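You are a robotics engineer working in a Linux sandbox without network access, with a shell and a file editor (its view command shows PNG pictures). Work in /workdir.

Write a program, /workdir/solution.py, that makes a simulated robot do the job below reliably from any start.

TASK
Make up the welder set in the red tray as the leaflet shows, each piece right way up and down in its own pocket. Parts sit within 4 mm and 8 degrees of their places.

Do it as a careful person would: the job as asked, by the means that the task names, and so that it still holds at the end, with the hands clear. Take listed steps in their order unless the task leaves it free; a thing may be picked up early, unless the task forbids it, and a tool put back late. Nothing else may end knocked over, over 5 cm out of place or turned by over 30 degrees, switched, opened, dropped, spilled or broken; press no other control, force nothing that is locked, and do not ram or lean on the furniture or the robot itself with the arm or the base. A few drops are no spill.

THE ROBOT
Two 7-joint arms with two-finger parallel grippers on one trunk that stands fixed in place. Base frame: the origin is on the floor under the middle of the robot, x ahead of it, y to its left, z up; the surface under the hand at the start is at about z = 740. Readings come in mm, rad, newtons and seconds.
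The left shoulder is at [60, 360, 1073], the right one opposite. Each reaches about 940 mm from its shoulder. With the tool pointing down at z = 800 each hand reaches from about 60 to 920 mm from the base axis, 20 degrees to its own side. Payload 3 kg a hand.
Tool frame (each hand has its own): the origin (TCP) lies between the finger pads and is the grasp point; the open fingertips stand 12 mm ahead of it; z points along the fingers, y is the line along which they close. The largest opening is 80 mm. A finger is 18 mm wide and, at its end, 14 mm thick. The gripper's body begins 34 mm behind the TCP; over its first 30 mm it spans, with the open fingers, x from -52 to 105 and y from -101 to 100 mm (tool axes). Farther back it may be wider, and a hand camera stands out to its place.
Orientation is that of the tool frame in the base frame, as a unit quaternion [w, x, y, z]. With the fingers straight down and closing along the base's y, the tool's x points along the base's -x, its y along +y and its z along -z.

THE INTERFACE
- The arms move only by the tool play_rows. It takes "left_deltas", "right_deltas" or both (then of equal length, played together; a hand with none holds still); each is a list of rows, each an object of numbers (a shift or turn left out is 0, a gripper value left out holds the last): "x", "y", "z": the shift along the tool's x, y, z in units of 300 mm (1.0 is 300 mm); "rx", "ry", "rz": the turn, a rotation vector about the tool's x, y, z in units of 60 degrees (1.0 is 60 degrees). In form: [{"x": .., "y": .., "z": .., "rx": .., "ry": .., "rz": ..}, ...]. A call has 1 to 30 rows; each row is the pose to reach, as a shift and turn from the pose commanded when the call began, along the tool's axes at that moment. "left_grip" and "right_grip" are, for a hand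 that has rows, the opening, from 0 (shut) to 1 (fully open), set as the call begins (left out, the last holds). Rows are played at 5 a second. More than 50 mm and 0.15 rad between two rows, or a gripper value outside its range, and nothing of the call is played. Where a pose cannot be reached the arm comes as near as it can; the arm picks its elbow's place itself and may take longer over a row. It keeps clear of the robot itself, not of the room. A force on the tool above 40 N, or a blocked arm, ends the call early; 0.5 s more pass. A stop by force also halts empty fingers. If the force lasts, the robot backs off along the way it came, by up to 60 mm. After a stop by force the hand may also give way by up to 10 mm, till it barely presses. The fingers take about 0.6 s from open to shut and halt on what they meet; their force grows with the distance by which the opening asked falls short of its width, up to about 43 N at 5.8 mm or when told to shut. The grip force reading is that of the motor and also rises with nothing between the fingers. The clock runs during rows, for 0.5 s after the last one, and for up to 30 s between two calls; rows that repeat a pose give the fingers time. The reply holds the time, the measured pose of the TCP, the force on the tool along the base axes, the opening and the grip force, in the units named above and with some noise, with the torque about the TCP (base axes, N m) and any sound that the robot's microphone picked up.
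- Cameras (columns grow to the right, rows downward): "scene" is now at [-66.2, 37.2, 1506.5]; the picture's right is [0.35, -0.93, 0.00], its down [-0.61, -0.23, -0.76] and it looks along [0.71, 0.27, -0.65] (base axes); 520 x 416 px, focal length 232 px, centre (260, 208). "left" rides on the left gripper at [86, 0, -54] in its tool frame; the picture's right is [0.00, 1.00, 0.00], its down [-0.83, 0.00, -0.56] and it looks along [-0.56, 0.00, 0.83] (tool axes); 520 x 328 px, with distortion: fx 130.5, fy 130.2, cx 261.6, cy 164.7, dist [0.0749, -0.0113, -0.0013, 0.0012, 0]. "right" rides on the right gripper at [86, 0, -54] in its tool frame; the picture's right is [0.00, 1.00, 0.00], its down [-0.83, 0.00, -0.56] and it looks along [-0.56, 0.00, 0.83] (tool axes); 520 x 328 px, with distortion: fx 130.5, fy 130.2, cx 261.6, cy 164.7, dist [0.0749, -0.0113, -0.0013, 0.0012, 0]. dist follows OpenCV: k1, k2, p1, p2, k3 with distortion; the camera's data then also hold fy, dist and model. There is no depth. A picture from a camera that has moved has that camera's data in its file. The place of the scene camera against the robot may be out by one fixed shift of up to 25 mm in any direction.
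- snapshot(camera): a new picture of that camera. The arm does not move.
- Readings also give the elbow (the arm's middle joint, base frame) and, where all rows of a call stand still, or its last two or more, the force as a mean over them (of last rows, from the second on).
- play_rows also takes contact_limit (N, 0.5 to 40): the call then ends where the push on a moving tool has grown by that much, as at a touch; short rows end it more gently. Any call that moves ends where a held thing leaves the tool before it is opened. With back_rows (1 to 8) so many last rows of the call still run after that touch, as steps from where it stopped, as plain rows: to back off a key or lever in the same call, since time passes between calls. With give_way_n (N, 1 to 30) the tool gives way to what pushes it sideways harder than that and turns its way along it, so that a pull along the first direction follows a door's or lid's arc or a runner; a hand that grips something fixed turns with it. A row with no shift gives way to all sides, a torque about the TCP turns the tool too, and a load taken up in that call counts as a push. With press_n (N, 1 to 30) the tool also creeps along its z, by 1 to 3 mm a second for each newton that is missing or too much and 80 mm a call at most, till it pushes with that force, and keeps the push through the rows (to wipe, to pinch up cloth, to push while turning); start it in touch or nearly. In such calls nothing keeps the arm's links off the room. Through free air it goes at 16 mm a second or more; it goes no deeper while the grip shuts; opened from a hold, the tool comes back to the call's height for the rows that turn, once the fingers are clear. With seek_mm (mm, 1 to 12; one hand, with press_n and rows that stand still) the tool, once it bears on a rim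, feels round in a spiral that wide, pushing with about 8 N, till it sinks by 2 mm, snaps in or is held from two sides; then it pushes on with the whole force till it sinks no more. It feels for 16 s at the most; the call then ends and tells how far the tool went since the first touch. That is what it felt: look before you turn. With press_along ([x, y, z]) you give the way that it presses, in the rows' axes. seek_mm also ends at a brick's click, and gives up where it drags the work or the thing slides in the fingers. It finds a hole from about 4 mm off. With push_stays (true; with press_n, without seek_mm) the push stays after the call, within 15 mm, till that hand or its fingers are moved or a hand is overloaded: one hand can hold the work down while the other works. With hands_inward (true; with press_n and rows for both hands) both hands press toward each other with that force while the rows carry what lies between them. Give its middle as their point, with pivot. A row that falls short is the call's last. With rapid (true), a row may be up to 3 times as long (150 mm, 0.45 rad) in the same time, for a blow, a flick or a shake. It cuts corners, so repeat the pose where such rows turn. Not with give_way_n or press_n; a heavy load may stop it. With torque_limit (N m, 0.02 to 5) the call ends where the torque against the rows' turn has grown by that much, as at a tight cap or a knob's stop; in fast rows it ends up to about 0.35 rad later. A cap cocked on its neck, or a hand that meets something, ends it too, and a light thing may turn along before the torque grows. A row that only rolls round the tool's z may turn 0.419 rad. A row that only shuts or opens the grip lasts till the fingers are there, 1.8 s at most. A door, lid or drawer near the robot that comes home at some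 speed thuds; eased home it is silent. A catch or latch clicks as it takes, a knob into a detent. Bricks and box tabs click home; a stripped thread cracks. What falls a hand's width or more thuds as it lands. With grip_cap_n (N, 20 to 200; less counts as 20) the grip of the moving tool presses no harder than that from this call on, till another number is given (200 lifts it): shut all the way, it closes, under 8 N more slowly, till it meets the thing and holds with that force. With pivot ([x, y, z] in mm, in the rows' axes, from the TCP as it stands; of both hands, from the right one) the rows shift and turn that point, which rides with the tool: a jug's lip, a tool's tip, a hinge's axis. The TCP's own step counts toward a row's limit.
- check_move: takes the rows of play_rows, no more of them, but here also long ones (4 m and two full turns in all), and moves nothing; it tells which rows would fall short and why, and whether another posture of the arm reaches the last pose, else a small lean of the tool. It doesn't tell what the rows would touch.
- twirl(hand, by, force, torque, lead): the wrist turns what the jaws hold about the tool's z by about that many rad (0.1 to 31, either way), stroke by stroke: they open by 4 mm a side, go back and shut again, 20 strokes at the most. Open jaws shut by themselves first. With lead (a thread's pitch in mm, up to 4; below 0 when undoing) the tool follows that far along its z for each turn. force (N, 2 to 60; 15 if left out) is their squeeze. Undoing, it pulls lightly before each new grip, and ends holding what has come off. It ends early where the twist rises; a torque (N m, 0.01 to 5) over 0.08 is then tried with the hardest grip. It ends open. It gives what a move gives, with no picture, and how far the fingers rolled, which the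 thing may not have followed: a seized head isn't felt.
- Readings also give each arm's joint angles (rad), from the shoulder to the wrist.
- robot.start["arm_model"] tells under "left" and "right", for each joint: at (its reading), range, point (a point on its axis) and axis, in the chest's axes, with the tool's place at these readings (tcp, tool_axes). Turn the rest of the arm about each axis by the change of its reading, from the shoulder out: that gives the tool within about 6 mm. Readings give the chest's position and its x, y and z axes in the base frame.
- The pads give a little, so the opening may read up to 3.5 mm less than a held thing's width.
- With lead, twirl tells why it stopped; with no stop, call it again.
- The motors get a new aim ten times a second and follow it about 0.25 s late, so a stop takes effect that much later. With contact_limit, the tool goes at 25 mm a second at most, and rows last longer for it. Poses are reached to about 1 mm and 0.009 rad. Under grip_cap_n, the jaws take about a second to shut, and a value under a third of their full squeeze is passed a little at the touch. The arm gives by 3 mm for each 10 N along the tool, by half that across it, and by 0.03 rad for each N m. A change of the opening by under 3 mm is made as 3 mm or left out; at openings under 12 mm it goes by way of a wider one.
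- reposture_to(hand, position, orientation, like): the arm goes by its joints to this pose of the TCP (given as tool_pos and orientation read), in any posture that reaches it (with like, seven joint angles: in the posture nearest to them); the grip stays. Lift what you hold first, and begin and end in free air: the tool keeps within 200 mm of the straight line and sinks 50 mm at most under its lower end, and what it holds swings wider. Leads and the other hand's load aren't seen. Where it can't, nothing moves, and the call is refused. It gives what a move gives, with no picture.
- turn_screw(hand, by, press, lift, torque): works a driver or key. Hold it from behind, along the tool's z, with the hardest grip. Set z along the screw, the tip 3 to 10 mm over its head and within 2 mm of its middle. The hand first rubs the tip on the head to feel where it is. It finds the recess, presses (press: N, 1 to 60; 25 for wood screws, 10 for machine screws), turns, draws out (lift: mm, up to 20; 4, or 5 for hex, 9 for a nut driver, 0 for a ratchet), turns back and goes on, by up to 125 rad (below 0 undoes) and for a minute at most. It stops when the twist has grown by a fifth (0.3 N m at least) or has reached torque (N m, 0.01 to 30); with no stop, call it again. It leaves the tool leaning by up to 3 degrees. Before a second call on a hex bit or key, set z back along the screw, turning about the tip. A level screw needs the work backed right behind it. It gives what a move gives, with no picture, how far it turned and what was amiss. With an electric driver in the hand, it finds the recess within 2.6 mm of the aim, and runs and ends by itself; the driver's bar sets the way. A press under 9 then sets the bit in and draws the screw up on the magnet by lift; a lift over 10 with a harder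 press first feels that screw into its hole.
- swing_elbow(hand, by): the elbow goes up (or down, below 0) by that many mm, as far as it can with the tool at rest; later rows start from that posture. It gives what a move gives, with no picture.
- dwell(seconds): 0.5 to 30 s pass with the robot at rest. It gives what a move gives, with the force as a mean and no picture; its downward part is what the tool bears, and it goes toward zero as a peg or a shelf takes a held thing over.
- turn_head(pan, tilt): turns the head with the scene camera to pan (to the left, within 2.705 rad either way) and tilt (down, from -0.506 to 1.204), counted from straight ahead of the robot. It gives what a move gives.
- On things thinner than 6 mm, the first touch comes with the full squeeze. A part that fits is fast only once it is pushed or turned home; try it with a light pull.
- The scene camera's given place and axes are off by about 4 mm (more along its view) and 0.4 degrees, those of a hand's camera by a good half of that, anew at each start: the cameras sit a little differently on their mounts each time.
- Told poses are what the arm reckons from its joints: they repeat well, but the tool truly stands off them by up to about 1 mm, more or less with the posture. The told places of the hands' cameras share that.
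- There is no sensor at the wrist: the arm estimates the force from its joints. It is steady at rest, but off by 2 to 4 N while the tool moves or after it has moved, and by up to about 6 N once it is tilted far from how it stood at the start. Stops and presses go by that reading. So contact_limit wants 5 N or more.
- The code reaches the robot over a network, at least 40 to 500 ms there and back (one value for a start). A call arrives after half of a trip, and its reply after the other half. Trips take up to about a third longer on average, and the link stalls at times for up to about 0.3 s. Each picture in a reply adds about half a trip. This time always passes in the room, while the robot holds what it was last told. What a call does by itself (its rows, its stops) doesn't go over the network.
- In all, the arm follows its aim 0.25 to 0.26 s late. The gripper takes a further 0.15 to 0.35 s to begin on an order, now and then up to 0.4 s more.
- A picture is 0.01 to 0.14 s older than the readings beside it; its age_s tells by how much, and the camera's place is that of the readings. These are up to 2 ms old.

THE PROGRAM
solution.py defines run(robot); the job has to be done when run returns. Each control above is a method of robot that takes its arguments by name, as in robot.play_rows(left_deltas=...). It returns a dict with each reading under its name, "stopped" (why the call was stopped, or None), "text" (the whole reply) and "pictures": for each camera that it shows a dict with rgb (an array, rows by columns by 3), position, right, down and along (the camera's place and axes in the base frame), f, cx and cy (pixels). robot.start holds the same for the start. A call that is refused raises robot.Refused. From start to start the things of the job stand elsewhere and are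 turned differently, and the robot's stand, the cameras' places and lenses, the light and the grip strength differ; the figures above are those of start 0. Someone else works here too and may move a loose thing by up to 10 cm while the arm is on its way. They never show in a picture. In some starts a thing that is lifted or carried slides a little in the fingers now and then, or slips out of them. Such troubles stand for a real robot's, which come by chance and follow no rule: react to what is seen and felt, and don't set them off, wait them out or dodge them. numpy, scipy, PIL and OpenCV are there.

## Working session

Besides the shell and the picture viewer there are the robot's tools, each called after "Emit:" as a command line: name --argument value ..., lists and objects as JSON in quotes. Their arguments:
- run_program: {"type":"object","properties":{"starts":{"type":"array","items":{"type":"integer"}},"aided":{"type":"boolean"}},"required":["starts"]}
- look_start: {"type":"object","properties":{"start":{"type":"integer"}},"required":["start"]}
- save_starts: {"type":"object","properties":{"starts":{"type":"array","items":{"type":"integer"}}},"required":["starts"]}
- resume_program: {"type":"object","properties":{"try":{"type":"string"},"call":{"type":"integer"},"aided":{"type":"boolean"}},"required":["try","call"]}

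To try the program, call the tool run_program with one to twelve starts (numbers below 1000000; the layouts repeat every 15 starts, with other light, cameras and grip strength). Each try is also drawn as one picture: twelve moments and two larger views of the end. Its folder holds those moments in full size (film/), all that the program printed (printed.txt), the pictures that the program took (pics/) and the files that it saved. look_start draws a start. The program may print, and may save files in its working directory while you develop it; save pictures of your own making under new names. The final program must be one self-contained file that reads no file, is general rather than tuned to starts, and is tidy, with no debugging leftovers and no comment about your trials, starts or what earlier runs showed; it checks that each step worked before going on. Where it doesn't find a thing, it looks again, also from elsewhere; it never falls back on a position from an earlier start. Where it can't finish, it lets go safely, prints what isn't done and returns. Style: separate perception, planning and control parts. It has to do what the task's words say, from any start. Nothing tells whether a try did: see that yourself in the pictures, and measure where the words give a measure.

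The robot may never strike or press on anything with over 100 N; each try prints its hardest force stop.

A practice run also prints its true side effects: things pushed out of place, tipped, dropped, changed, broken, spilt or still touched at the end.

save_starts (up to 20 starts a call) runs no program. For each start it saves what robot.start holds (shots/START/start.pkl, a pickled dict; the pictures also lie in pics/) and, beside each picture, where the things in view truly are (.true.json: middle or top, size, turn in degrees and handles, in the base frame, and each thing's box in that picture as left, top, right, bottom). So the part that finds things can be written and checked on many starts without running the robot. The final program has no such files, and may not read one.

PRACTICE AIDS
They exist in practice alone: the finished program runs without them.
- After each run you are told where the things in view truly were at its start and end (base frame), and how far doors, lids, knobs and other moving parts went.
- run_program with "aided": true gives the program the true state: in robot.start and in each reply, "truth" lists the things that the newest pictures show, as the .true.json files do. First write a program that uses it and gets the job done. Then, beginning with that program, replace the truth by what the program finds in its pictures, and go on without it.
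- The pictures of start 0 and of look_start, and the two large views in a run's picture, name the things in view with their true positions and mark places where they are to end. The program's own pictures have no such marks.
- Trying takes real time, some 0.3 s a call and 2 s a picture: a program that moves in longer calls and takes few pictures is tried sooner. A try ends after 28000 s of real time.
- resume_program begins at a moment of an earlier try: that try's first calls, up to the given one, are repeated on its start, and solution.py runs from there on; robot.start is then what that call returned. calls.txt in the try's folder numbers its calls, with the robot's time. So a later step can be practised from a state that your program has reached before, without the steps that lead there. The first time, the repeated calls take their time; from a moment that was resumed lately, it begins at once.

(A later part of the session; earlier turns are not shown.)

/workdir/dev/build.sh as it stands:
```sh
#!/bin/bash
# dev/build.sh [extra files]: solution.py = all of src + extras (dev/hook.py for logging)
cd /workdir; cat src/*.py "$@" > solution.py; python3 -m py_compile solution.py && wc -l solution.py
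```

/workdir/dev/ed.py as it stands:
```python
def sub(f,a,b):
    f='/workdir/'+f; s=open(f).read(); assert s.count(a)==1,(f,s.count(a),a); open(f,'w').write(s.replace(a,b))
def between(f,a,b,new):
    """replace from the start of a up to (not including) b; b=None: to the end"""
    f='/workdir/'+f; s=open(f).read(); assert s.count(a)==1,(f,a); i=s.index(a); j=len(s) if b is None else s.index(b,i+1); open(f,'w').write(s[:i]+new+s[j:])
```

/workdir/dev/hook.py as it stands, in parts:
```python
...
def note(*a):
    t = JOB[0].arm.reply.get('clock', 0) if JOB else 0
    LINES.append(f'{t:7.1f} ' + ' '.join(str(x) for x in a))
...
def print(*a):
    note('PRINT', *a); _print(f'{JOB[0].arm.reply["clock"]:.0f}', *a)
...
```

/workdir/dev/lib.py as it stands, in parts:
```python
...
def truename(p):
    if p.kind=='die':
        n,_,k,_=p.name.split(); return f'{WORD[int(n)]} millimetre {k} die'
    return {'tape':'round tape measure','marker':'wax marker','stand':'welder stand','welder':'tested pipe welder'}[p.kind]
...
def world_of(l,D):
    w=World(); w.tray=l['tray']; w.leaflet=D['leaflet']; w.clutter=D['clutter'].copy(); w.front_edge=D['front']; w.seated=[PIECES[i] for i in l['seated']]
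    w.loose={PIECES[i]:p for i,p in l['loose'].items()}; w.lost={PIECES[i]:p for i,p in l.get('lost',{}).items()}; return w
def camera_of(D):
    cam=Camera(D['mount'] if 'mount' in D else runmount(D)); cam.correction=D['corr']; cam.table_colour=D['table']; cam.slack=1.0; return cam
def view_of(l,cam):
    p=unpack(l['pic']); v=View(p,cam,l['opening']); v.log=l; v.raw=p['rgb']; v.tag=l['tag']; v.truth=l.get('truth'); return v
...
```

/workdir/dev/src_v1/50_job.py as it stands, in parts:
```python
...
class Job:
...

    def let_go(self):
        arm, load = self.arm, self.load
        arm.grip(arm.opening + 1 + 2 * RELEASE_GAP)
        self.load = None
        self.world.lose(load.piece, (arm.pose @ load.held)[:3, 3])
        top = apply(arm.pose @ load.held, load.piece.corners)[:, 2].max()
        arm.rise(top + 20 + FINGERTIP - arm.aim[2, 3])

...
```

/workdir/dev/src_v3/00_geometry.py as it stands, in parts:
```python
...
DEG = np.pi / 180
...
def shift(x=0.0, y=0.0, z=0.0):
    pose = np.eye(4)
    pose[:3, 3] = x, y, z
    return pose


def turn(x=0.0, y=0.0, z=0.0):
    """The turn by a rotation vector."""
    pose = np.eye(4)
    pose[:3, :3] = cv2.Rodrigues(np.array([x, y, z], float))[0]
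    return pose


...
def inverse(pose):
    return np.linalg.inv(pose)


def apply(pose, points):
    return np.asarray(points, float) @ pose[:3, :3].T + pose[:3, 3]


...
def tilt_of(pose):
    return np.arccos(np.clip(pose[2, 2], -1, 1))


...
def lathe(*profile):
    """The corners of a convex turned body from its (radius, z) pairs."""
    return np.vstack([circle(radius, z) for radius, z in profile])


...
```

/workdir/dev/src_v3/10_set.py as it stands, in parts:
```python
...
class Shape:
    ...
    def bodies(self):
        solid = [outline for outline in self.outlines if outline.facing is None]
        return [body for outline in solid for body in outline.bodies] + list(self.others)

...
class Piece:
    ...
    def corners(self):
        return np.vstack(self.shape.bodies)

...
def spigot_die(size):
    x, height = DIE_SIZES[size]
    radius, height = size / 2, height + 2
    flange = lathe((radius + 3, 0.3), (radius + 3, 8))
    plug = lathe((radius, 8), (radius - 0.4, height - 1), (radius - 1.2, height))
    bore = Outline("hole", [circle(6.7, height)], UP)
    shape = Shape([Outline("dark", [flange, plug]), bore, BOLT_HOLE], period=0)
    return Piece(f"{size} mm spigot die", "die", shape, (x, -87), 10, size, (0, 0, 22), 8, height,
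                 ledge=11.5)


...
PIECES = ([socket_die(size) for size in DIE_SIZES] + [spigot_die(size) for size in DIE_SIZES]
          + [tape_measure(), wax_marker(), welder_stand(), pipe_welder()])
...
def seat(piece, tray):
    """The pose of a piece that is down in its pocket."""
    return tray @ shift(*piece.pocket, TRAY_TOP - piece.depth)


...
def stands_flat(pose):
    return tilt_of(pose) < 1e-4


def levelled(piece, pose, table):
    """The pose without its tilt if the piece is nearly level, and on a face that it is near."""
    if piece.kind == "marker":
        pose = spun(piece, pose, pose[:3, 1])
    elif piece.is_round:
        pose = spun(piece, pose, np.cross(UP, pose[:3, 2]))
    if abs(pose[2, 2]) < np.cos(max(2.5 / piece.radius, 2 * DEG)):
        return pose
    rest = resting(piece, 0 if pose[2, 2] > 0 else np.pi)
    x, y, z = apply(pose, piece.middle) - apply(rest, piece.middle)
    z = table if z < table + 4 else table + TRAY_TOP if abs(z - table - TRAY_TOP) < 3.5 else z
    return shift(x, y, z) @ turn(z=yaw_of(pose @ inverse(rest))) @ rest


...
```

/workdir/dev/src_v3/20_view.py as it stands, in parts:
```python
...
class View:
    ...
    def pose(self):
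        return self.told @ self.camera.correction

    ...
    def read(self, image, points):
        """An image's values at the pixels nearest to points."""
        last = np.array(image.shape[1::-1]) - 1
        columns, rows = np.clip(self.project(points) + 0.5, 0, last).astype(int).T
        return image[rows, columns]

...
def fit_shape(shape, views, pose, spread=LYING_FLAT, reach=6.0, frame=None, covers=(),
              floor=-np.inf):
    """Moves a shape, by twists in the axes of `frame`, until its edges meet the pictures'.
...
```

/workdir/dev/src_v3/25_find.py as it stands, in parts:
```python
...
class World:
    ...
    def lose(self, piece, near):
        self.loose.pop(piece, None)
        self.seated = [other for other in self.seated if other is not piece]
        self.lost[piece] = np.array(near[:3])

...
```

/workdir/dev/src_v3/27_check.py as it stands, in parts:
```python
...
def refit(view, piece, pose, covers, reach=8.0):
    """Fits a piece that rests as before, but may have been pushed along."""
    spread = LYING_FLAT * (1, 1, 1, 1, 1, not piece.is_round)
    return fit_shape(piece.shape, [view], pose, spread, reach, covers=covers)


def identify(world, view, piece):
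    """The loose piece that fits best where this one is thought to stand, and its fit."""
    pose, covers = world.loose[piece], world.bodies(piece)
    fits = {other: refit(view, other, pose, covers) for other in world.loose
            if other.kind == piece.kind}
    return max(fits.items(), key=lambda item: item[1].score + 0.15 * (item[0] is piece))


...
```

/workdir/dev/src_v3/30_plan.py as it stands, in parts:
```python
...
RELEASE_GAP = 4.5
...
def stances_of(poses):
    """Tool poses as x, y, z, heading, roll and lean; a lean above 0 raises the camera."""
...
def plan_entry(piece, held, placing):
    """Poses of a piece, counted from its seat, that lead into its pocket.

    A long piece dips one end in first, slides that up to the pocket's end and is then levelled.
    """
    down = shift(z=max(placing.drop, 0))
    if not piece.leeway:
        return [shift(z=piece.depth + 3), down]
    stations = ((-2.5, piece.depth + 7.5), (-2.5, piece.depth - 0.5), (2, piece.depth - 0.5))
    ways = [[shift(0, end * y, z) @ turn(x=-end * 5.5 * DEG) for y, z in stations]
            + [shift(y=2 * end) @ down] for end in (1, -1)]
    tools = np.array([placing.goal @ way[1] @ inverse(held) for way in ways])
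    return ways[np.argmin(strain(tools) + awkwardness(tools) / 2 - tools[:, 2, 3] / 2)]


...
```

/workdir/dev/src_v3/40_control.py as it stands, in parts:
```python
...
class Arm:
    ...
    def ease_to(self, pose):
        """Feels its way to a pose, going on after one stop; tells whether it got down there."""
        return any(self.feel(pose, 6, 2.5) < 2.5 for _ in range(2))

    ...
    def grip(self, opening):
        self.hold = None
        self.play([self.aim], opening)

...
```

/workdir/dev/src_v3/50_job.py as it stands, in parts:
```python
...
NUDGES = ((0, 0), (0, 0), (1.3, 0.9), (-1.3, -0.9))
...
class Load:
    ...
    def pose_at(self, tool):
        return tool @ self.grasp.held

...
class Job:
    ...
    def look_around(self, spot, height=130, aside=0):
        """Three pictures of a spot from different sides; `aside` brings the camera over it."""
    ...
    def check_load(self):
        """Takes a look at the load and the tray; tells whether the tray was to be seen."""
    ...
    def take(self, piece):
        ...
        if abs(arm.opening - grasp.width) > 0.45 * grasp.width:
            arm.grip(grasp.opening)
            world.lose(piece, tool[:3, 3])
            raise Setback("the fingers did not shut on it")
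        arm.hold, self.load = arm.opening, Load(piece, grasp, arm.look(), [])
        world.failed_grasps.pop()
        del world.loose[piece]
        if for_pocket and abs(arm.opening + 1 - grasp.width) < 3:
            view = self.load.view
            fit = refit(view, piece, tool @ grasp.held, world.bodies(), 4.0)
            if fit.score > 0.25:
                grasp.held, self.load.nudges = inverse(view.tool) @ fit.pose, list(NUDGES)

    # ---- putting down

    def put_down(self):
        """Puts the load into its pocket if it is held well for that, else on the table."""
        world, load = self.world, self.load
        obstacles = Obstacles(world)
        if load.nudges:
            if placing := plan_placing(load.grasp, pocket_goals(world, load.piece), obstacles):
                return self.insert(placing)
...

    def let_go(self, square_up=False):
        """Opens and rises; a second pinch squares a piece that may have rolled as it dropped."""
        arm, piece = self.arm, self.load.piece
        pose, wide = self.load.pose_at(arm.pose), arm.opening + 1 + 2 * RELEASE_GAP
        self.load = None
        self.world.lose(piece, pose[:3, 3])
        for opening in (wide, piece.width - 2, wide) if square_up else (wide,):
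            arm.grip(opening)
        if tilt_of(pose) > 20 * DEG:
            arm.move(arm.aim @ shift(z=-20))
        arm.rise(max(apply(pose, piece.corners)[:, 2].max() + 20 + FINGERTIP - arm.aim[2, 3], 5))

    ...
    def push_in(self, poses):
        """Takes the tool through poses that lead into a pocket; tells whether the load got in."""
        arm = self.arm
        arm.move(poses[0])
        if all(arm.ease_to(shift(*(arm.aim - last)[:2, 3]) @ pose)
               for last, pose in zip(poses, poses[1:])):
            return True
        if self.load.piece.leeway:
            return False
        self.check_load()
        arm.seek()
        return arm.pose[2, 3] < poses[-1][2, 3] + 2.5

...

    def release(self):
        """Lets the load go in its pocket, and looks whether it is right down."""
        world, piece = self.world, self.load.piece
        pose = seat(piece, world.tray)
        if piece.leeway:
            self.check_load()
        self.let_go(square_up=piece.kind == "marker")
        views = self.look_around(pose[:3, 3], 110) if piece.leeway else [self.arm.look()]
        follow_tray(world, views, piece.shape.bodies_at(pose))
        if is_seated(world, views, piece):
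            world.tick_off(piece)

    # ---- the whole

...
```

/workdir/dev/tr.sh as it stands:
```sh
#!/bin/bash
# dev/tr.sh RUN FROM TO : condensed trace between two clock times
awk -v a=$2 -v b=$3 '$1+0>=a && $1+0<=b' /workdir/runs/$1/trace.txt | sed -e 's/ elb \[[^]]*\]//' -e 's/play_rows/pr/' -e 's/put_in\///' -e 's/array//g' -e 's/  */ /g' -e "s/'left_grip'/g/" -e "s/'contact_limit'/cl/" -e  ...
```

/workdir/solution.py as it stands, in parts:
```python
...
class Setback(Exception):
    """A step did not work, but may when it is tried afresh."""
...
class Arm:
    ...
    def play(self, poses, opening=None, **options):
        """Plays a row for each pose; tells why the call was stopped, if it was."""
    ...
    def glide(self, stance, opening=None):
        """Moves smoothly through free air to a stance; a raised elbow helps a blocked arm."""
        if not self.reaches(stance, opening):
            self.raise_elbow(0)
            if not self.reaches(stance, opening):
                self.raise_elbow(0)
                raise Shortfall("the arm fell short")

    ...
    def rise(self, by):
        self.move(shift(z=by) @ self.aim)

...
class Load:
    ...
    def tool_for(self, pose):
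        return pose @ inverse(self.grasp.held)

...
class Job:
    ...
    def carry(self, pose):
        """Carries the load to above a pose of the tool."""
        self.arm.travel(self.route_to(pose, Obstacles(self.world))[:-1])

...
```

```bash
cd /workdir; cat > dev/hover.py <<'EOF'
"""true piece position at the last look before its first push, minus its seat by the true tray; in the tray's and the tool's axes"""
from lib import *
import collections
R=collections.defaultdict(list)
for d in sorted(sum([glob.glob(f'/workdir/runs/{p}_start*') for p in sys.argv[1:]],[])):
    if not os.path.exists(d+'/log.pkl'): continue
    D=pickle.load(open(d+'/log.pkl','rb')); L=D['log']; seen=set()
    for n,l in enumerate(L):
        if l['held'] is None or not l['tag'].endswith('insert/check_load') or not l['truth']: continue
        p=PIECES[l['piece']]; T={t['name']:t for t in l['truth']}
        if truename(p) not in T or 'moulded set tray' not in T: continue
        est=l['tool']@l['held']
        if est[2,3]-l['tray'][2,3]-24>12 or p in seen: continue
        seen.add(p); cen=(p.corners.min(0)+p.corners.max(0))/2*(p.kind!='welder')+np.array([0,0,28.])*(p.kind=='welder')
        eh=np.array(T[truename(p)]['centre'])-apply(est,cen)
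        et=np.array(T['moulded set tray']['centre'])-apply(l['tray'],[0,0,12])
        e=eh-et; H=turn(z=stances_of(l['tool'])[3])[:3,:3]
        R[p.kind if p.kind!='die' else p.name.split()[2]].append(np.r_[(e@l['tray'][:3,:3])[:2],e@H,(eh@H)[:2],(et@H)[:2]])
for k,v in R.items(): v=np.array(v); print(f'{k:7s}',len(v),'mean',v.mean(0),'sd',v.std(0))
print('cols: tray x y | heading x y z | held x y | tray-err x y')
print(np.array(R['welder']))
EOF
cd dev; python3 hover.py 012 013 014 016 019; grep -B4 -A1 seek_mm ../runs/019_start47/trace.txt ../runs/019_start21/trace.txt | grep -E "seek_mm|look" | sed -e 's/.*trace.txt.//' -e "s/{'press_n.*\]} //" -e 's/ F \[.*//' | cut -c1-150
```

```text
socket  39 mean [-0.54 -0.3  -0.53  0.14 -0.05 -0.17  0.19  0.36  0.05] sd [0.79 0.67 0.82 0.7  0.45 0.69 0.59 0.55 0.67]
spigot  39 mean [-0.57 -0.74 -1.15 -0.04  0.08 -0.92 -0.14  0.22 -0.11] sd [1.12 1.01 1.11 0.76 1.12 1.27 0.63 0.6  0.77]
tape    10 mean [-0.47 -0.25 -0.18  0.46  0.15 -0.16  0.19  0.01 -0.27] sd [0.46 0.75 0.78 0.46 0.35 0.54 0.6  0.6  0.62]
marker  10 mean [-0.15 -0.37 -0.37  0.15  0.33 -0.35 -0.01  0.02 -0.15] sd [0.54 0.53 0.53 0.55 0.36 0.54 0.5  0.66 0.44]
stand   7 mean [-0.31 -0.8  -0.8   0.31  0.27 -0.44 -0.03  0.35 -0.34] sd [0.53 0.74 0.74 0.53 0.28 0.6  0.46 0.46 0.54]
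welder  7 mean [-0.56 -0.79 -0.79  0.56  0.57 -0.47  0.    0.32 -0.56] sd [0.48 0.6  0.6  0.48 0.55 0.7  0.55 0.34 0.43]
cols: tray x y | heading x y z | held x y | tray-err x y
[[-0.6   0.26  0.27  0.59  1.22  0.44 -0.22  0.17 -0.81]
 [-0.65 -0.95 -0.94  0.66  0.72 -1.06 -0.57 -0.12 -1.24]
 [-0.46 -0.9  -0.9   0.46 -0.15 -0.2   0.3   0.7  -0.16]
 [-0.89 -1.73 -1.73  0.89  0.68 -1.82  0.76 -0.09 -0.13]
 [-0.82 -0.2  -0.2   0.82  0.64  0.02 -0.24  0.22 -1.06]
 [-1.02 -0.84 -0.84  1.03 -0.3  -0.17  0.71  0.66 -0.32]
 [ 0.53 -1.17 -1.17 -0.53  1.21 -0.46 -0.72  0.71 -0.2 ]]
  106.9   look 14 put_in/insert/push_in/check_load ([610.0, 555.0, 777.0], 101.0, 0, 'in tool', array([-0.2,  0.2, 12.4]))
  106.9     play_rows 3 [608.6 554.6 778.6] [-121.9   -0.2   -0. ]
  143.1   look 20 put_in/insert/push_in/check_load ([558.0, 543.0, 778.0], 22.0, 0, 'in tool', array([-0.3,  0.5, 11.9]))
  143.1     play_rows 3 [556.7 542.4 778.7] [-121.8    0.2   -0.1]
  206.4   look 31 put_in/insert/push_in/check_load ([429.0, 514.0, 781.0], -35.0, 0, 'in tool', array([1. , 0.1, 8.6]))
  206.4     play_rows 3 [427.7 512.3 778.3] [-122.4   -0.2   -0.3]
  240.0   look 37 put_in/insert/push_in/check_load ([597.0, 614.0, 778.0], -13.0, 0, 'in tool', array([-0.4,  0.1, 11. ]))
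  240.0     play_rows 3 [596.3 613.9 779.4] [-121.8    0.3   -0. ]
  276.1   look 43 put_in/insert/push_in/check_load ([545.0, 602.0, 780.0], 19.0, 0, 'in tool', array([0. , 0.2, 9.5]))
  276.1     play_rows 3 [543.3 601.5 779.6] [-122.    -0.1    0.1]
  310.8   look 49 put_in/insert/push_in/check_load ([484.0, 588.0, 780.0], -122.0, 0, 'in tool', array([0.2, 0.6, 8. ]))
  310.8     play_rows 3 [482.3 587.2 778.7] [-107.     0.1   -0.1]
  347.4   look 55 put_in/insert/push_in/check_load ([416.0, 573.0, 782.0], -92.0, 0, 'in tool', array([1. , 0.2, 5.7]))
  347.4     play_rows 3 [415.  570.  778.6] [-107.6   -0.    -0.3]
  547.3   look 86 put_in/insert/push_in/check_load ([497.0, 442.0, 791.0], -167.0, 2, 'in tool', array([-12.4, -34. ,  13.1]))
  547.3     play_rows 3 [526.9 460.4 788.7] [-77.9   0.7  -8.4]
  113.4   look 14 put_in/insert/push_in/check_load ([622.0, 357.0, 777.0], 30.0, 0, 'in tool', array([-0.2,  0.7, 11.5]))
  113.4     play_rows 3 [620.3 357.3 777.5] [-123.5    0.1    0.1]
  281.9   look 40 put_in/insert/push_in/check_load ([587.0, 429.0, 780.0], 141.0, 0, 'in tool', array([ 2.4, -0.3,  7.9]))
  281.9     play_rows 3 [589.7 431.4 777.9] [26.2  0.  -5.4]
  354.9   look 51 put_in/insert/push_in/check_load ([465.0, 475.0, 782.0], -164.0, 1, 'in tool', array([-0. ,  0.1,  4.6]))
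  354.9     play_rows 3 [465.4 474.4 778. ] [-78.8  -0.1  -0.6]
  579.8   look 82 put_in/insert/push_in/check_load ([467.0, 321.0, 792.0], 161.0, 1, 'in tool', array([-13.3, -33.5,  11.6]))
  579.8     play_rows 3 [503.  321.  798.1] [-109.2   -0.1    3.3]
  602.3   look 86 put_in/insert/push_in/check_load ([469.0, 321.0, 793.0], 161.0, 2, 'in tool', array([-12.5, -33.6,  12.9]))
  602.3     play_rows 3 [502.3 322.9 787.6] [-109.1    0.3   -4.1]
```

```bash
cd /workdir; cat > dev/held2.py <<'EOF'
"""error along the heading of several estimates of where the piece is in the hand"""
from lib import *
import collections
R=collections.defaultdict(list)
for d in sorted(sum([glob.glob(f'/workdir/runs/{p}_start*') for p in sys.argv[1:]],[])):
    if not os.path.exists(d+'/log.pkl'): continue
    D=pickle.load(open(d+'/log.pkl','rb')); L=D['log']; cam=camera_of(D)
    for n,l in enumerate(L):
        if not l['tag'].endswith('take') or not l['truth'] or not L[n-1]['tag'].endswith('check_piece'): continue
        p=PIECES[l['piece']]; T={t['name']:t for t in l['truth']}; T0={t['name']:t for t in L[n-1]['truth']}
        if truename(p) not in T or truename(p) not in T0 or T[truename(p)]['tilt']>1: continue
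        st=stances_of(l['tool'])
        if np.hypot(*st[4:])>12*DEG: continue
        w=world_of(L[n-1],D); pose=w.loose[p]; cov=w.bodies(p)
        if abs(pose[2,3]-w.table)>.1 or not stands_flat(pose): continue
        a,b=view_of(L[n-1],cam),view_of(l,cam); H=turn(z=st[3])
        fa=refit(a,p,pose,cov); fb=refit(b,p,fa.pose,cov,4.0)
        side=shift(*H[:3,1]*((fb.pose-fa.pose)[:3,3]@H[:3,1]))
        a2=view_of(L[n-1],cam); a2.told=side@a2.told
        fj=fit_shape(p.shape,[a2,b],side@fa.pose,np.array([30,30,1.0,0,0,0.5*(not p.is_round)]),3.0,covers=cov)
        fk=fit_shape(p.shape,[a2,b],side@fa.pose,np.array([30,30,0,0,0,0.5*(not p.is_round)]),3.0,covers=cov)
        fz=fit_shape(p.shape,[a],fa.pose,np.array([30,30,1.0,0,0,0.5*(not p.is_round)]),3.0,covers=cov)
        c=np.array(T[truename(p)]['centre']); c0=np.array(T0[truename(p)]['centre'])
        R[p.kind if p.kind!='die' else p.name.split()[2]].append([(c-q[:3,3])@H[:3,0] for q in (pose,fa.pose,fb.pose,fj.pose,fk.pose,fz.pose)]+[(c-c0)@H[:3,0],fj.pose[2,3]-w.table,w.table-740])
print('cols: survey, above, inhand, joint+z, joint, above+z | moved, dz, table')
for k,v in R.items(): v=np.array(v); print(f'{k:7s}',len(v),'mean',v.mean(0),'sd',v.std(0))
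EOF
cd dev; time python3 held2.py 012 013 014 016 018 019
```

```text
cols: survey, above, inhand, joint+z, joint, above+z | moved, dz, table
socket  86 mean [-0.04 -0.08 -0.11 -0.54 -0.11 -0.52  0.03 -0.36 -0.89] sd [0.86 0.68 0.7  0.69 0.66 0.7  0.41 0.3  0.61]
spigot  14 mean [-0.35 -0.81 -0.86 -1.67 -0.83 -1.37 -0.03 -0.97 -0.4 ] sd [0.62 0.39 0.45 0.45 0.39 0.47 0.1  0.35 0.4 ]
tape    22 mean [ 0.04 -0.1  -0.08 -0.23 -0.1  -0.45 -0.   -0.21 -0.85] sd [0.76 0.7  0.56 0.75 0.61 0.73 0.4  0.56 0.63]
stand   26 mean [ 0.12 -0.07 -0.26 -0.37 -0.18 -0.32  0.1  -0.53 -0.72] sd [0.7  0.56 0.57 0.55 0.53 0.57 0.38 0.31 0.68]
welder  22 mean [ 0.21 -0.62 -0.52 -0.61 -0.57 -0.65 -0.04 -0.05 -0.91] sd [1.   0.78 0.62 0.68 0.66 0.73 0.37 0.26 0.59]
marker  21 mean [-0.05 -0.4  -0.31 -0.18 -0.32 -0.38 -0.05  0.3  -0.91] sd [1.1  0.77 0.65 0.68 0.64 0.82 0.27 0.27 0.58]
real	0m37.052s
user	0m36.374s
sys	0m0.431s
```

```bash
cd /workdir; python3 - <<'EOF'
exec(open('/workdir/dev/ed.py').read())
sub('src/10_set.py',"lathe((radius + 3, 0.3), (radius + 3, 8))","lathe((radius + 3, 0), (radius + 3, 8))")
sub('dev/held2.py',"        if abs(pose[2,3]-w.table)>.1 or not stands_flat(pose): continue\n","        if abs(pose[2,3]-w.table)>.5 or not stands_flat(pose): continue\n        pose=shift(z=w.table-pose[2,3])@pose\n")
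sub('dev/held2.py',"R[p.kind if p.kind!='die' else p.name.split()[2]]","R[p.kind if p.kind!='die' else p.name[:9]]")
EOF
cd dev; time python3 held2.py 012 013 014 016 018 019
```

```text
cols: survey, above, inhand, joint+z, joint, above+z | moved, dz, table
20 mm soc 24 mean [ 0.03 -0.08 -0.12 -0.59 -0.11 -0.55 -0.07 -0.42 -0.89] sd [0.75 0.63 0.63 0.69 0.61 0.71 0.38 0.32 0.63]
25 mm soc 22 mean [-0.16 -0.26 -0.32 -0.78 -0.31 -0.75  0.02 -0.4  -0.9 ] sd [0.94 0.65 0.76 0.68 0.69 0.73 0.41 0.22 0.58]
32 mm soc 21 mean [ 0.06  0.15  0.27 -0.35  0.2  -0.37  0.05 -0.47 -0.92] sd [0.94 0.7  0.63 0.73 0.65 0.69 0.4  0.22 0.62]
40 mm soc 19 mean [-0.11 -0.12 -0.26 -0.4  -0.23 -0.41  0.17 -0.14 -0.84] sd [0.75 0.66 0.63 0.56 0.58 0.6  0.41 0.31 0.59]
20 mm spi 21 mean [-0.15 -0.96 -1.1  -1.52 -1.03 -1.21 -0.08 -0.62 -0.89] sd [1.17 0.64 0.56 0.67 0.57 0.68 0.43 0.25 0.59]
32 mm spi 21 mean [-0.07 -0.34 -0.13 -1.49 -0.32 -1.22 -0.06 -1.11 -0.89] sd [0.92 0.59 0.98 0.59 0.61 0.54 0.34 0.32 0.59]
40 mm spi 21 mean [-0.14 -0.42 -0.73 -1.33 -0.6  -1.26 -0.09 -0.69 -0.99] sd [0.76 0.78 0.87 0.84 0.77 0.81 0.5  0.36 0.59]
tape    22 mean [ 0.04 -0.1  -0.08 -0.23 -0.1  -0.45 -0.   -0.21 -0.85] sd [0.76 0.7  0.56 0.75 0.61 0.73 0.4  0.56 0.63]
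stand   26 mean [ 0.12 -0.07 -0.26 -0.37 -0.18 -0.32  0.1  -0.53 -0.72] sd [0.7  0.56 0.57 0.55 0.53 0.57 0.38 0.31 0.68]
welder  22 mean [ 0.21 -0.62 -0.52 -0.61 -0.57 -0.65 -0.04 -0.05 -0.91] sd [1.   0.78 0.62 0.68 0.66 0.73 0.37 0.26 0.59]
25 mm spi 18 mean [-0.17 -0.52 -0.62 -1.49 -0.57 -1.23  0.03 -0.83 -1.04] sd [0.78 0.62 0.8  0.75 0.74 0.68 0.44 0.34 0.5 ]
marker  21 mean [-0.05 -0.4  -0.31 -0.18 -0.32 -0.38 -0.05  0.3  -0.91] sd [1.1  0.77 0.65 0.68 0.64 0.82 0.27 0.27 0.58]
real	0m45.627s
user	0m45.354s
sys	0m0.242s
```

```bash
cd /workdir; cat >> dev/hover.py <<'EOF'
A=np.array(AA); b=np.array(BB); K=np.array(KK)
for name,m in (('all',K!=''),('not spigot',K!='spigot'),('socket',K=='socket')):
    a=A[m].reshape(-1,4); y=b[m].ravel(); x=np.linalg.lstsq(a,y,rcond=None)[0]; print(name,'heading x y, tray x y',x,'+-',np.sqrt(np.diag(np.linalg.inv(a.T@a)))*np.std(y-a@x))
EOF
python3 - <<'EOF'
exec(open('/workdir/dev/ed.py').read())
sub('dev/hover.py',"R=collections.defaultdict(list)\n","R=collections.defaultdict(list); AA,BB,KK=[],[],[]\n")
sub('dev/hover.py',"        R[p.kind if","        AA.append(np.c_[H[:2,:2],l['tray'][:2,:2]]); BB.append(e[:2]); KK.append(p.kind if p.kind!='die' else p.name.split()[2])\n        R[p.kind if")
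sub('dev/hover.py',"print(np.array(R['welder']))\n","")
EOF
cd dev; python3 hover.py 012 013 014 016 018 019 | tail -3
```

```text
all heading x y, tray x y [-0.52  0.02 -0.38 -0.27] +- [0.09 0.09 0.09 0.09]
not spigot heading x y, tray x y [-0.32  0.06 -0.37 -0.22] +- [0.1 0.1 0.1 0.1]
socket heading x y, tray x y [-0.33  0.14 -0.4  -0.27] +- [0.12 0.12 0.12 0.12]
```

```bash
cd /workdir; dev/tr.sh 019_start47 505 560 210 | grep -v "fit "; echo; dev/tr.sh 019_start29 495 585 170 | grep -v "fit is"
```

```text
 506.0 look 80 insert/release/look_around ([362.0, 533.0, 769.0], -167.0, 0, 'in tool', ([-0.9, -1.7, 81. ]))
 506.0 pr 25 {g: 1.0} [361.8 534.3 849.9] [94.9 -0. -0.2] F [-0.3, 1.2, -0.8] M [-0.16, 0.1, -0.02] o 79.6 
 512.3 look 81 insert/release/look_around ([362.0, 533.0, 769.0], -167.0, 0, 'in tool', ([ 1.5, -0.1, 80.9]))
 512.3 SEATED welder stand 3
 512.3 ===== pipe welder
 512.3 PLAN pipe welder 2.0 True [529.8 770.5 781.1 78.9 0. 0. ] open 80
 512.3 pr 11 {g: 1.0} [529.8 770.9 827.6] [79.1 -0.2 -0. ] F [-1.3, 1.0, -1.6] M [-0.09, -0.03, 0.03] o 79.6 
 517.0 swing_elbow 0 {'hand': 'left', 'by': 300} [530. 770.4 827.5] [79.1 -0.3 -0. ] F [-0.6, 2.3, 0.0] M [-0.31, 0.09, 0.02] o 79.6 
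 518.5 look 82 take/check_piece ([565.0, 778.0, 768.0], -11.0, 0, 'in tool', ([-14. , -32.6, 59.7]))
 518.5 pr 2 {} [529.4 772.4 826.8] [78.8 0.3 0. ] F [-1.4, 2.2, -0.8] M [-0.3, -0.09, 0.08] o 79.6 
 519.9 pr 10 {cl: 8} [529.3 772.9 781.5] [78.8 0.3 0. ] F [-1.9, 0.5, -1.5] M [-0.15, -0.14, 0.1] o 79.6 
 522.5 pr 1 {g: 0.0} [529. 772.8 781.6] [78.8 0.3 0. ] F [-2.6, 0.0, -1.3] M [0.15, 0.19, 0.14] o 58.1 
 524.3 look 83 take ([564.0, 778.0, 768.0], -11.0, 0, 'in tool', ([-11.9, -33.4, 13.4]))
 524.3 INSERT drop 0.2 cost 1.1
 524.3 pr 4 {} [528.8 772.5 845.8] [78.8 0.6 0.2] F [-2.7, 0.2, -5.5] M [-0.17, -0.02, -0.04] o 58.1 
 526.5 pr 22 {} [528.8 617.8 846.2] [ 1.3 0.2 -0.1] F [-0.9, 1.6, -6.8] M [0.01, 0.12, 0.05] o 58.1 
 531.7 pr 22 {} [527.2 461.6 845.8] [-77.1 0.6 -0.1] F [-2.3, 1.3, -5.6] M [0.03, -0.28, 0.05] o 58.1 
 536.8 swing_elbow 0 {'hand': 'left', 'by': 300} [527.3 461.3 846. ] [-77.1 0.6 -0.1] F [-1.8, 1.0, -6.5] M [-0.1, -0.23, -0.02] o 58.1 
 538.1 look 84 insert/check_load ([497.0, 442.0, 833.0], -167.0, 0, 'in tool', ([-12. , -34. , 12.7]))
 538.1 pr 7 {cl: 8} [527.9 462.2 813.4] [-77.1 0.4 0.3] F [-1.3, 0.7, -5.7] M [0.01, -0.15, 0.03] o 58.1 
 540.7 look 85 insert/check_load ([497.0, 442.0, 801.0], -167.0, 1, 'in tool', ([-12.8, -34.7, 12.1]))
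 540.7 pr 2 {} [527.9 461.2 809.3] [-77.1 0.3 -0.2] F [-1.6, 0.7, -5.6] M [0.05, -0.22, 0.0] o 58.1 
 542.3 pr 8 {cl: 6} [527.4 461.3 805.1] [-77.1 0.4 -0.3] F [-1.4, 0.0, -6.7] M [0.05, -0.35, 0.01] o 58.1 stopped in row 4 TOUCH; the commanded pose now lies on the row's line, as far along as the tool got
 543.8 dwell 0 {'seconds': 0.5} [527.6 461.4 804.9] [-77.1 0.3 -0.2] F [-1.2, 0.1, -6.9] M [0.08, -0.3, -0.02] o 58.1 
 545.0 pr 7 {cl: 6} [527.3 461.8 804.1] [-77. 0.2 -0.3] F [-0.5, -1.3, -5.0] M [0.25, -0.07, 0.02] o 58.1 stopped in row 2 TOUCH; the commanded pose now lies on the row's line, as far along as the tool got
 546.1 dwell 0 {'seconds': 0.5} [527.3 461.8 804.2] [-77. 0.2 -0.3] F [-0.8, -1.5, -5.0] M [0.24, -0.07, 0.04] o 58.1 
 547.3 look 86 insert/push_in/check_load ([497.0, 442.0, 791.0], -167.0, 2, 'in tool', ([-12.4, -34. , 13.1]))
 547.3 pr 3 {'press_n': 10, 'seek_mm': 4, 'press_along': [0.004691835358804927, -0.003733824265303049, 0.9999820224570649]} [526.9 460.4 788.7] [-77.9 0.7 -8.4] F [-0.1, 0.7, -4.5] M [0.11, -0.17, -0.01] o 58.1

 496.7 look 77 insert/release/look_around ([515.0, 277.0, 769.0], -90.0, 0, 'in tool', ([-0.2, 0.4, 81.2]))
 496.7 fit follow_tray [] 0.79 739 [ 0.1 -0.2 0. ] [-0. -0. 0.]
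 496.7 SEATED welder stand 3
 496.7 ===== pipe welder
 496.7 PLAN pipe welder 3.3 True [765.2 695.2 780.1 -93.5 -0. -0. ] open 80
 496.7 pr 18 {g: 1.0} [705.8 695. 829.8] [-93.5 -0. -0. ] F [-2.1, 1.0, 0.3] M [-0.25, -0.16, 0.05] o 79.8 
 502.7 pr 4 {g: 1.0} [765.3 694.8 829.6] [-93.5 -0. -0. ] F [-1.1, -0.1, 1.2] M [-0.04, -0.13, -0.09] o 79.8 
 504.2 pr 2 {g: 1.0} [764.8 695.3 827.1] [-93.5 0.1 0.1] F [-0.2, 0.4, 2.0] M [-0.1, -0.06, -0.05] o 79.8 
 505.3 look 78 take/check_piece ([731.0, 684.0, 768.0], 177.0, 0, 'in tool', ([-13.4, -33.1, 59. ]))
 505.3 fit refit ['pipe welder'] 0.81 245 [-0.5 -0.4 0. ] [-0. -0. 0.1]
 505.3 pr 2 {} [764.8 695.2 827.1] [-93.5 0.1 0.1] F [-0.1, 0.4, 2.1] M [-0.09, -0.05, -0.07] o 79.8 
 506.8 pr 10 {cl: 8} [764.7 695.2 779.3] [-93.5 0.1 0.1] F [-0.8, 1.3, 0.0] M [-0.31, 0.02, -0.03] o 79.8 
 509.5 pr 1 {g: 0.0} [765. 695.1 779.5] [-93.5 0.3 0.2] F [-0.1, 0.7, 1.7] M [-0.19, 0.85, 0.19] o 58.2 
 511.4 look 79 take ([731.0, 684.0, 768.0], 177.0, 0, 'in tool', ([-13.2, -33.3, 11.3]))
 511.4 fit refit ['pipe welder'] 0.62 222 [0.1 0.4 0. ] [-0. 0. -0.1]
 511.4 INSERT drop 1.0 cost 0.7
 511.4 pr 4 {} [764.7 695. 843. ] [-93.5 -0. -0. ] F [-1.4, 0.2, 0.8] M [-0.18, -0.13, -0.08] o 16.2 stopped in row 4 (left hand): the held thing left the tool; the comma
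 513.6 dwell 0 {'seconds': 0.5} [764.7 695.1 843. ] [-93.5 -0. -0. ] F [-0.4, 0.1, 0.5] M [-0.16, -0.1, -0.07] o 0.0 
 514.8 pr 1 {g: 0.8400000000000001} [764.7 695.1 843. ] [-93.5 -0. -0. ] F [-0.4, 0.1, 0.5] M [-0.15, -0.06, -0.06] o 66.9 
 516.3 PRINT pipe welder: it slipped out of the fingers.
 516.3 SEARCH pipe welder [729.6 684.6 802.2]
 516.3 pr 11 {g: 1.0} [729.5 684.4 869.6] [-139.3 -0.2 0.1] F [-0.2, 0.1, -0.1] M [-0.11, 0.0, 0.03] o 79.8 
 519.6 look 80 search/look_for_strays/look_around ([730.0, 686.0, 768.0], 177.0, 0, 'in tool', ([ 1.3, -0.5, 101.6]))
 519.6 pr 25 {g: 1.0} [729.5 684.8 870.1] [-24.4 0.1 -0.1] F [-1.7, 2.1, 0.0] M [-0.4, -0.15, -0.07] o 79.8 
 526.0 look 81 search/look_for_strays/look_around ([730.0, 686.0, 768.0], 177.0, 0, 'in tool', ([ 0.2, 1.1, 102.1]))
 526.0 pr 25 {g: 1.0} [729.7 684.8 869.4] [90.6 -0.1 -0.1] F [-0.9, 0.6, -0.7] M [-0.11, -0.02, -0.03] o 79.8 
 532.4 look 82 search/look_for_strays/look_around ([730.0, 686.0, 768.0], 177.0, 0, 'in tool', ([ -1.1, -0.2, 101.4]))
 532.4 fit follow_tray [] 0.82 263 [ 0.5 -0.2 0. ] [ 0. -0. 0.1]
 532.4 NOT SEATED pipe welder 3
 532.4 STRAY pipe welder 3 views 0.81/731 [729.3 686.7 766.6] tilt 0 TRUE ([730.0, 686.0, 768.0], 0)
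 532.4 PLAN pipe welder 3.3 True [764. 697.8 780.1 -93.1 -0. -0. ] open 80
 532.4 pr 20 {g: 1.0} [746.5 691. 848.2] [-1.4 0.1 0. ] F [0.3, 0.5, 0.7] M [-0.2, 0.11, -0.03] o 79.8 
 553.1 pr 20 {g: 1.0} [764.1 697.7 826.4] [-92.9 -0.3 -0. ] F [-1.0, 0.0, 0.3] M [0.06, -0.09, 0.04] o 79.8 
 557.8 look 83 take/check_piece ([730.0, 686.0, 768.0], 177.0, 0, 'in tool', ([-13.4, -33.1, 58.6]))
 557.8 fit refit ['pipe welder'] 0.80 245 [ 0.1 -0.3 0. ] [-0. -0. 0.1]
 557.8 pr 2 {} [764.1 697.7 826.4] [-92.8 -0.3 -0. ] F [-0.9, 0.1, 0.2] M [0.05, -0.04, 0.07] o 79.8 
 559.2 pr 10 {cl: 8} [764. 697.3 780.4] [-92.8 -0.3 -0. ] F [-1.2, 0.6, 1.7] M [-0.15, -0.08, 0.07] o 79.8 
 562.0 pr 1 {g: 0.0} [764.1 697.3 780.4] [-92.8 -0.1 0.1] F [-0.7, 1.1, 1.1] M [-0.27, -0.4, 0.1] o 58.2 
 563.8 look 84 take ([730.0, 686.0, 768.0], 177.0, 0, 'in tool', ([-12.9, -33.5, 12.4]))
 563.8 fit refit ['pipe welder'] 0.62 226 [-0.4 -0.3 -0. ] [-0. -0. -0.]
 563.8 INSERT drop 0.3 cost 0.7
 563.8 pr 4 {} [764.3 697.6 843.5] [-92.8 0.1 0.2] F [-0.2, 1.2, -5.0] M [0.0, -0.18, -0.01] o 58.2 
 566.0 pr 5 {} [714.2 747.9 843.9] [-92.9 -0. 0.2] F [-0.7, -0.9, -4.0] M [0.12, -0.25, 0.0] o 58.2 
 567.6 pr 26 {} [623.2 422.9 843.9] [-0.2 -0.2 0.2] F [0.1, 1.2, -4.7] M [-0.11, 0.14, -0.05] o 58.2 
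 573.5 look 85 insert/check_load ([635.0, 389.0, 832.0], -90.0, 0, 'in tool', ([-12. , -33.8, 12. ]))
 573.5 fit follow_tray [] 0.76 213 [-0.5 0.2 0. ] [-0. -0. -0.1]
 573.5 pr 7 {cl: 8} [623.8 422.6 812.9] [-0.2 -0.2 0.1] F [0.1, 1.1, -4.6] M [-0.06, 0.15, -0.11] o 58.2 
 576.1 look 86 insert/check_load ([636.0, 388.0, 801.0], -90.0, 0, 'in tool', ([-12.4, -34.5, 12. ]))
 576.1 fit follow_tray [] 0.61 158 [-0.1 -0. 0. ] [-0. -0. -0.]
 576.1 pr 2 {} [623.6 422.9 807.9] [-0.3 -0.2 0.1] F [-0.6, -0.2, -5.0] M [-0.03, -0.05, -0.05] o 58.2 
 577.7 pr 8 {cl: 6} [623.1 422.7 788.9] [-0.3 -0.2 0.1] F [-0.8, 0.4, -4.8] M [0.02, 0.11, -0.07] o 58.2 
 580.1 pr 1 {g: 0.8525} [623.1 422.3 789.4] [-0.2 -0.1 0.1] F [-0.3, 1.3, -0.7] M [-0.17, 0.07, -0.08] o 68.3 
 581.2 pr 3 {} [623.4 422.3 835.3] [-0.2 -0.1 0.1] F [-0.3, 0.9, 0.3] M [-0.13, -0.03, 0.01] o 68.3 
 582.5 look 87 insert/release ([635.0, 388.0, 776.0], -90.0, 0, 'in tool', ([-11.9, -34.1, 59.3]))
 582.5 fit follow_tray [] 0.81 125 [0.2 0.1 0. ] [-0. -0. 0.]
 582.5 SEATED pipe welder 1
 582.5 pr 15 {g: 1.0} [576.8 388.4 869.7] [68.1 -0.1 -0.1] F [-0.5, -0.3, -0.8] M [0.01, -0.05, -0.1] o 80.1 
```

```bash
cd /workdir; cat > /tmp/e5.py <<'EOF'
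exec(open('/workdir/dev/ed.py').read())
F='src/30_plan.py'
sub(F,"    A long piece dips one end in first, slides that up to the pocket's end and is then levelled.","    Unless it is round, it dips one end in, slides that up to the wall and is then levelled.")
sub(F,"    if not piece.leeway:\n        return [shift(z=piece.depth + 3), down]","    if piece.is_round:\n        return [shift(z=piece.depth + 3), down]")
F='src/27_check.py'
sub(F,'''def identify(''','''def held_pose(view, piece, pose, covers):
    """A gripped piece's pose in the tool's frame, or None if the view does not show it there.

    Seen from so near and at a slant, it looks half a millimetre further off than it is.
    """
    fit = refit(view, piece, pose, covers, 4.0)
    return shift(x=0.5) @ inverse(view.tool) @ fit.pose if fit.score > 0.25 else None


def identify(''')
F='src/50_job.py'
between(F,"            view = self.load.view\n","    # ---- putting down",'''            held = held_pose(self.load.view, piece, tool @ grasp.held, world.bodies())
            if held is not None:
                grasp.held, self.load.nudges = held, list(NUDGES)

''')
between(F,"    def let_go(self","        if tilt_of(pose) > 20",'''    def let_go(self):
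        """Opens and rises; from a piece that is still to right itself the fingers draw back."""
        arm, piece, pose = self.arm, self.load.piece, self.load.pose_at(self.arm.pose)
        self.load = None
        self.world.lose(piece, pose[:3, 3])
        arm.grip(arm.opening + 1 + 2 * RELEASE_GAP)
''')
sub(F,"        if self.load.piece.leeway:\n            return False","        if not self.load.piece.is_round:\n            return False")
between(F,"    def release(self):","        views = self.look_around(pose",'''    def release(self):
        """Lets the load go in its pocket, and looks whether it is right down.

        The marker would roll if it fell, so it goes on down till it or the fingertips touch.
        """
        world, piece = self.world, self.load.piece
        pose = seat(piece, world.tray)
        if piece.leeway:
            self.check_load()
        if piece.kind == "marker":
            self.arm.ease_to(shift(z=-4) @ self.arm.aim)
        self.let_go()
''')
EOF
python3 /tmp/e5.py; awk 'length>100 {print FILENAME": "FNR}' src/*.py; dev/build.sh dev/hook.py
```

```text
2114 solution.py
```

```bash
cd /workdir; cat > dev/inject.py <<'EOF'


# ---- development only: lets pieces fall on purpose, to exercise the recovery
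RNG, DROPPED = [], set()
_insert = Job.insert
def insert(s, placing):
    if not RNG: RNG.append(np.random.default_rng(int(abs(s.arm.robot.start['left_tool_pos'][0] * 1000 + s.arm.robot.start['right_tool_pos'][1] * 10))))
    rng, p, arm, w = RNG[0], s.load.piece, s.arm, s.world
    if p not in DROPPED:
        DROPPED.add(p)
        if rng.random() < CHANCE.get(p.kind, 0.5):
            tool = s.load.tool_for(placing.goal)
            back = (arm.aim[:3, 3] - tool[:3, 3]) * (1, 1, 0); far = np.linalg.norm(back); back /= far
            tilted = rng.random() < 0.3 and p.kind != 'welder'
            d = min(rng.choice([rng.uniform(8, 30), rng.uniform(30, 170)]) + 120 * tilted, far)
            s.carry(shift(*back * (d + 15)) @ tool)
            if tilted:
                arm.rise(45); st = stances_of(arm.aim)
                st[4:] = (0, 48 * DEG) if p.kind != 'stand' else (35 * DEG, 0)
                arm.glide(st)
            note('INJECT', p.name, 'tilted' * int(tilted), 'short by', round(d), 'height', round(float(s.load.pose_at(arm.aim)[2, 3] - w.table)))
            wide, arm.hold = arm.hold + 14, None
            arm.play([shift(*-back * k * 8) @ arm.aim for k in (1, 2, 3)], wide)
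            raise Setback('INJECTED drop')
    return _insert(s, placing)
CHANCE = {'welder': 0.6, 'stand': 0.8, 'marker': 0.7, 'tape': 0.7}
Job.insert = insert
_print = lambda *a: None if 'INJECTED' in str(a) else __builtins__['print'](*a) if isinstance(__builtins__, dict) else None if 'INJECTED' in str(a) else __builtins__.print(*a)
EOF
python3 - <<'EOF'
exec(open('/workdir/dev/ed.py').read())
between('dev/inject.py',"_print = lambda",None,"_say = _print\n_print = lambda *a: None if 'INJECTED' in str(a) else _say(*a)\n")
EOF
dev/build.sh; cp solution.py /tmp/plain_v3.py; dev/build.sh dev/hook.py
```

```text
2026 solution.py
2114 solution.py
```

```bash
cd /workdir; cat >> dev/inject.py <<'EOF'
_whole = run
def run(robot):
    _whole(robot)
    raise SystemError('development build with deliberate drops')
EOF
dev/build.sh
```

```text
2026 solution.py
```

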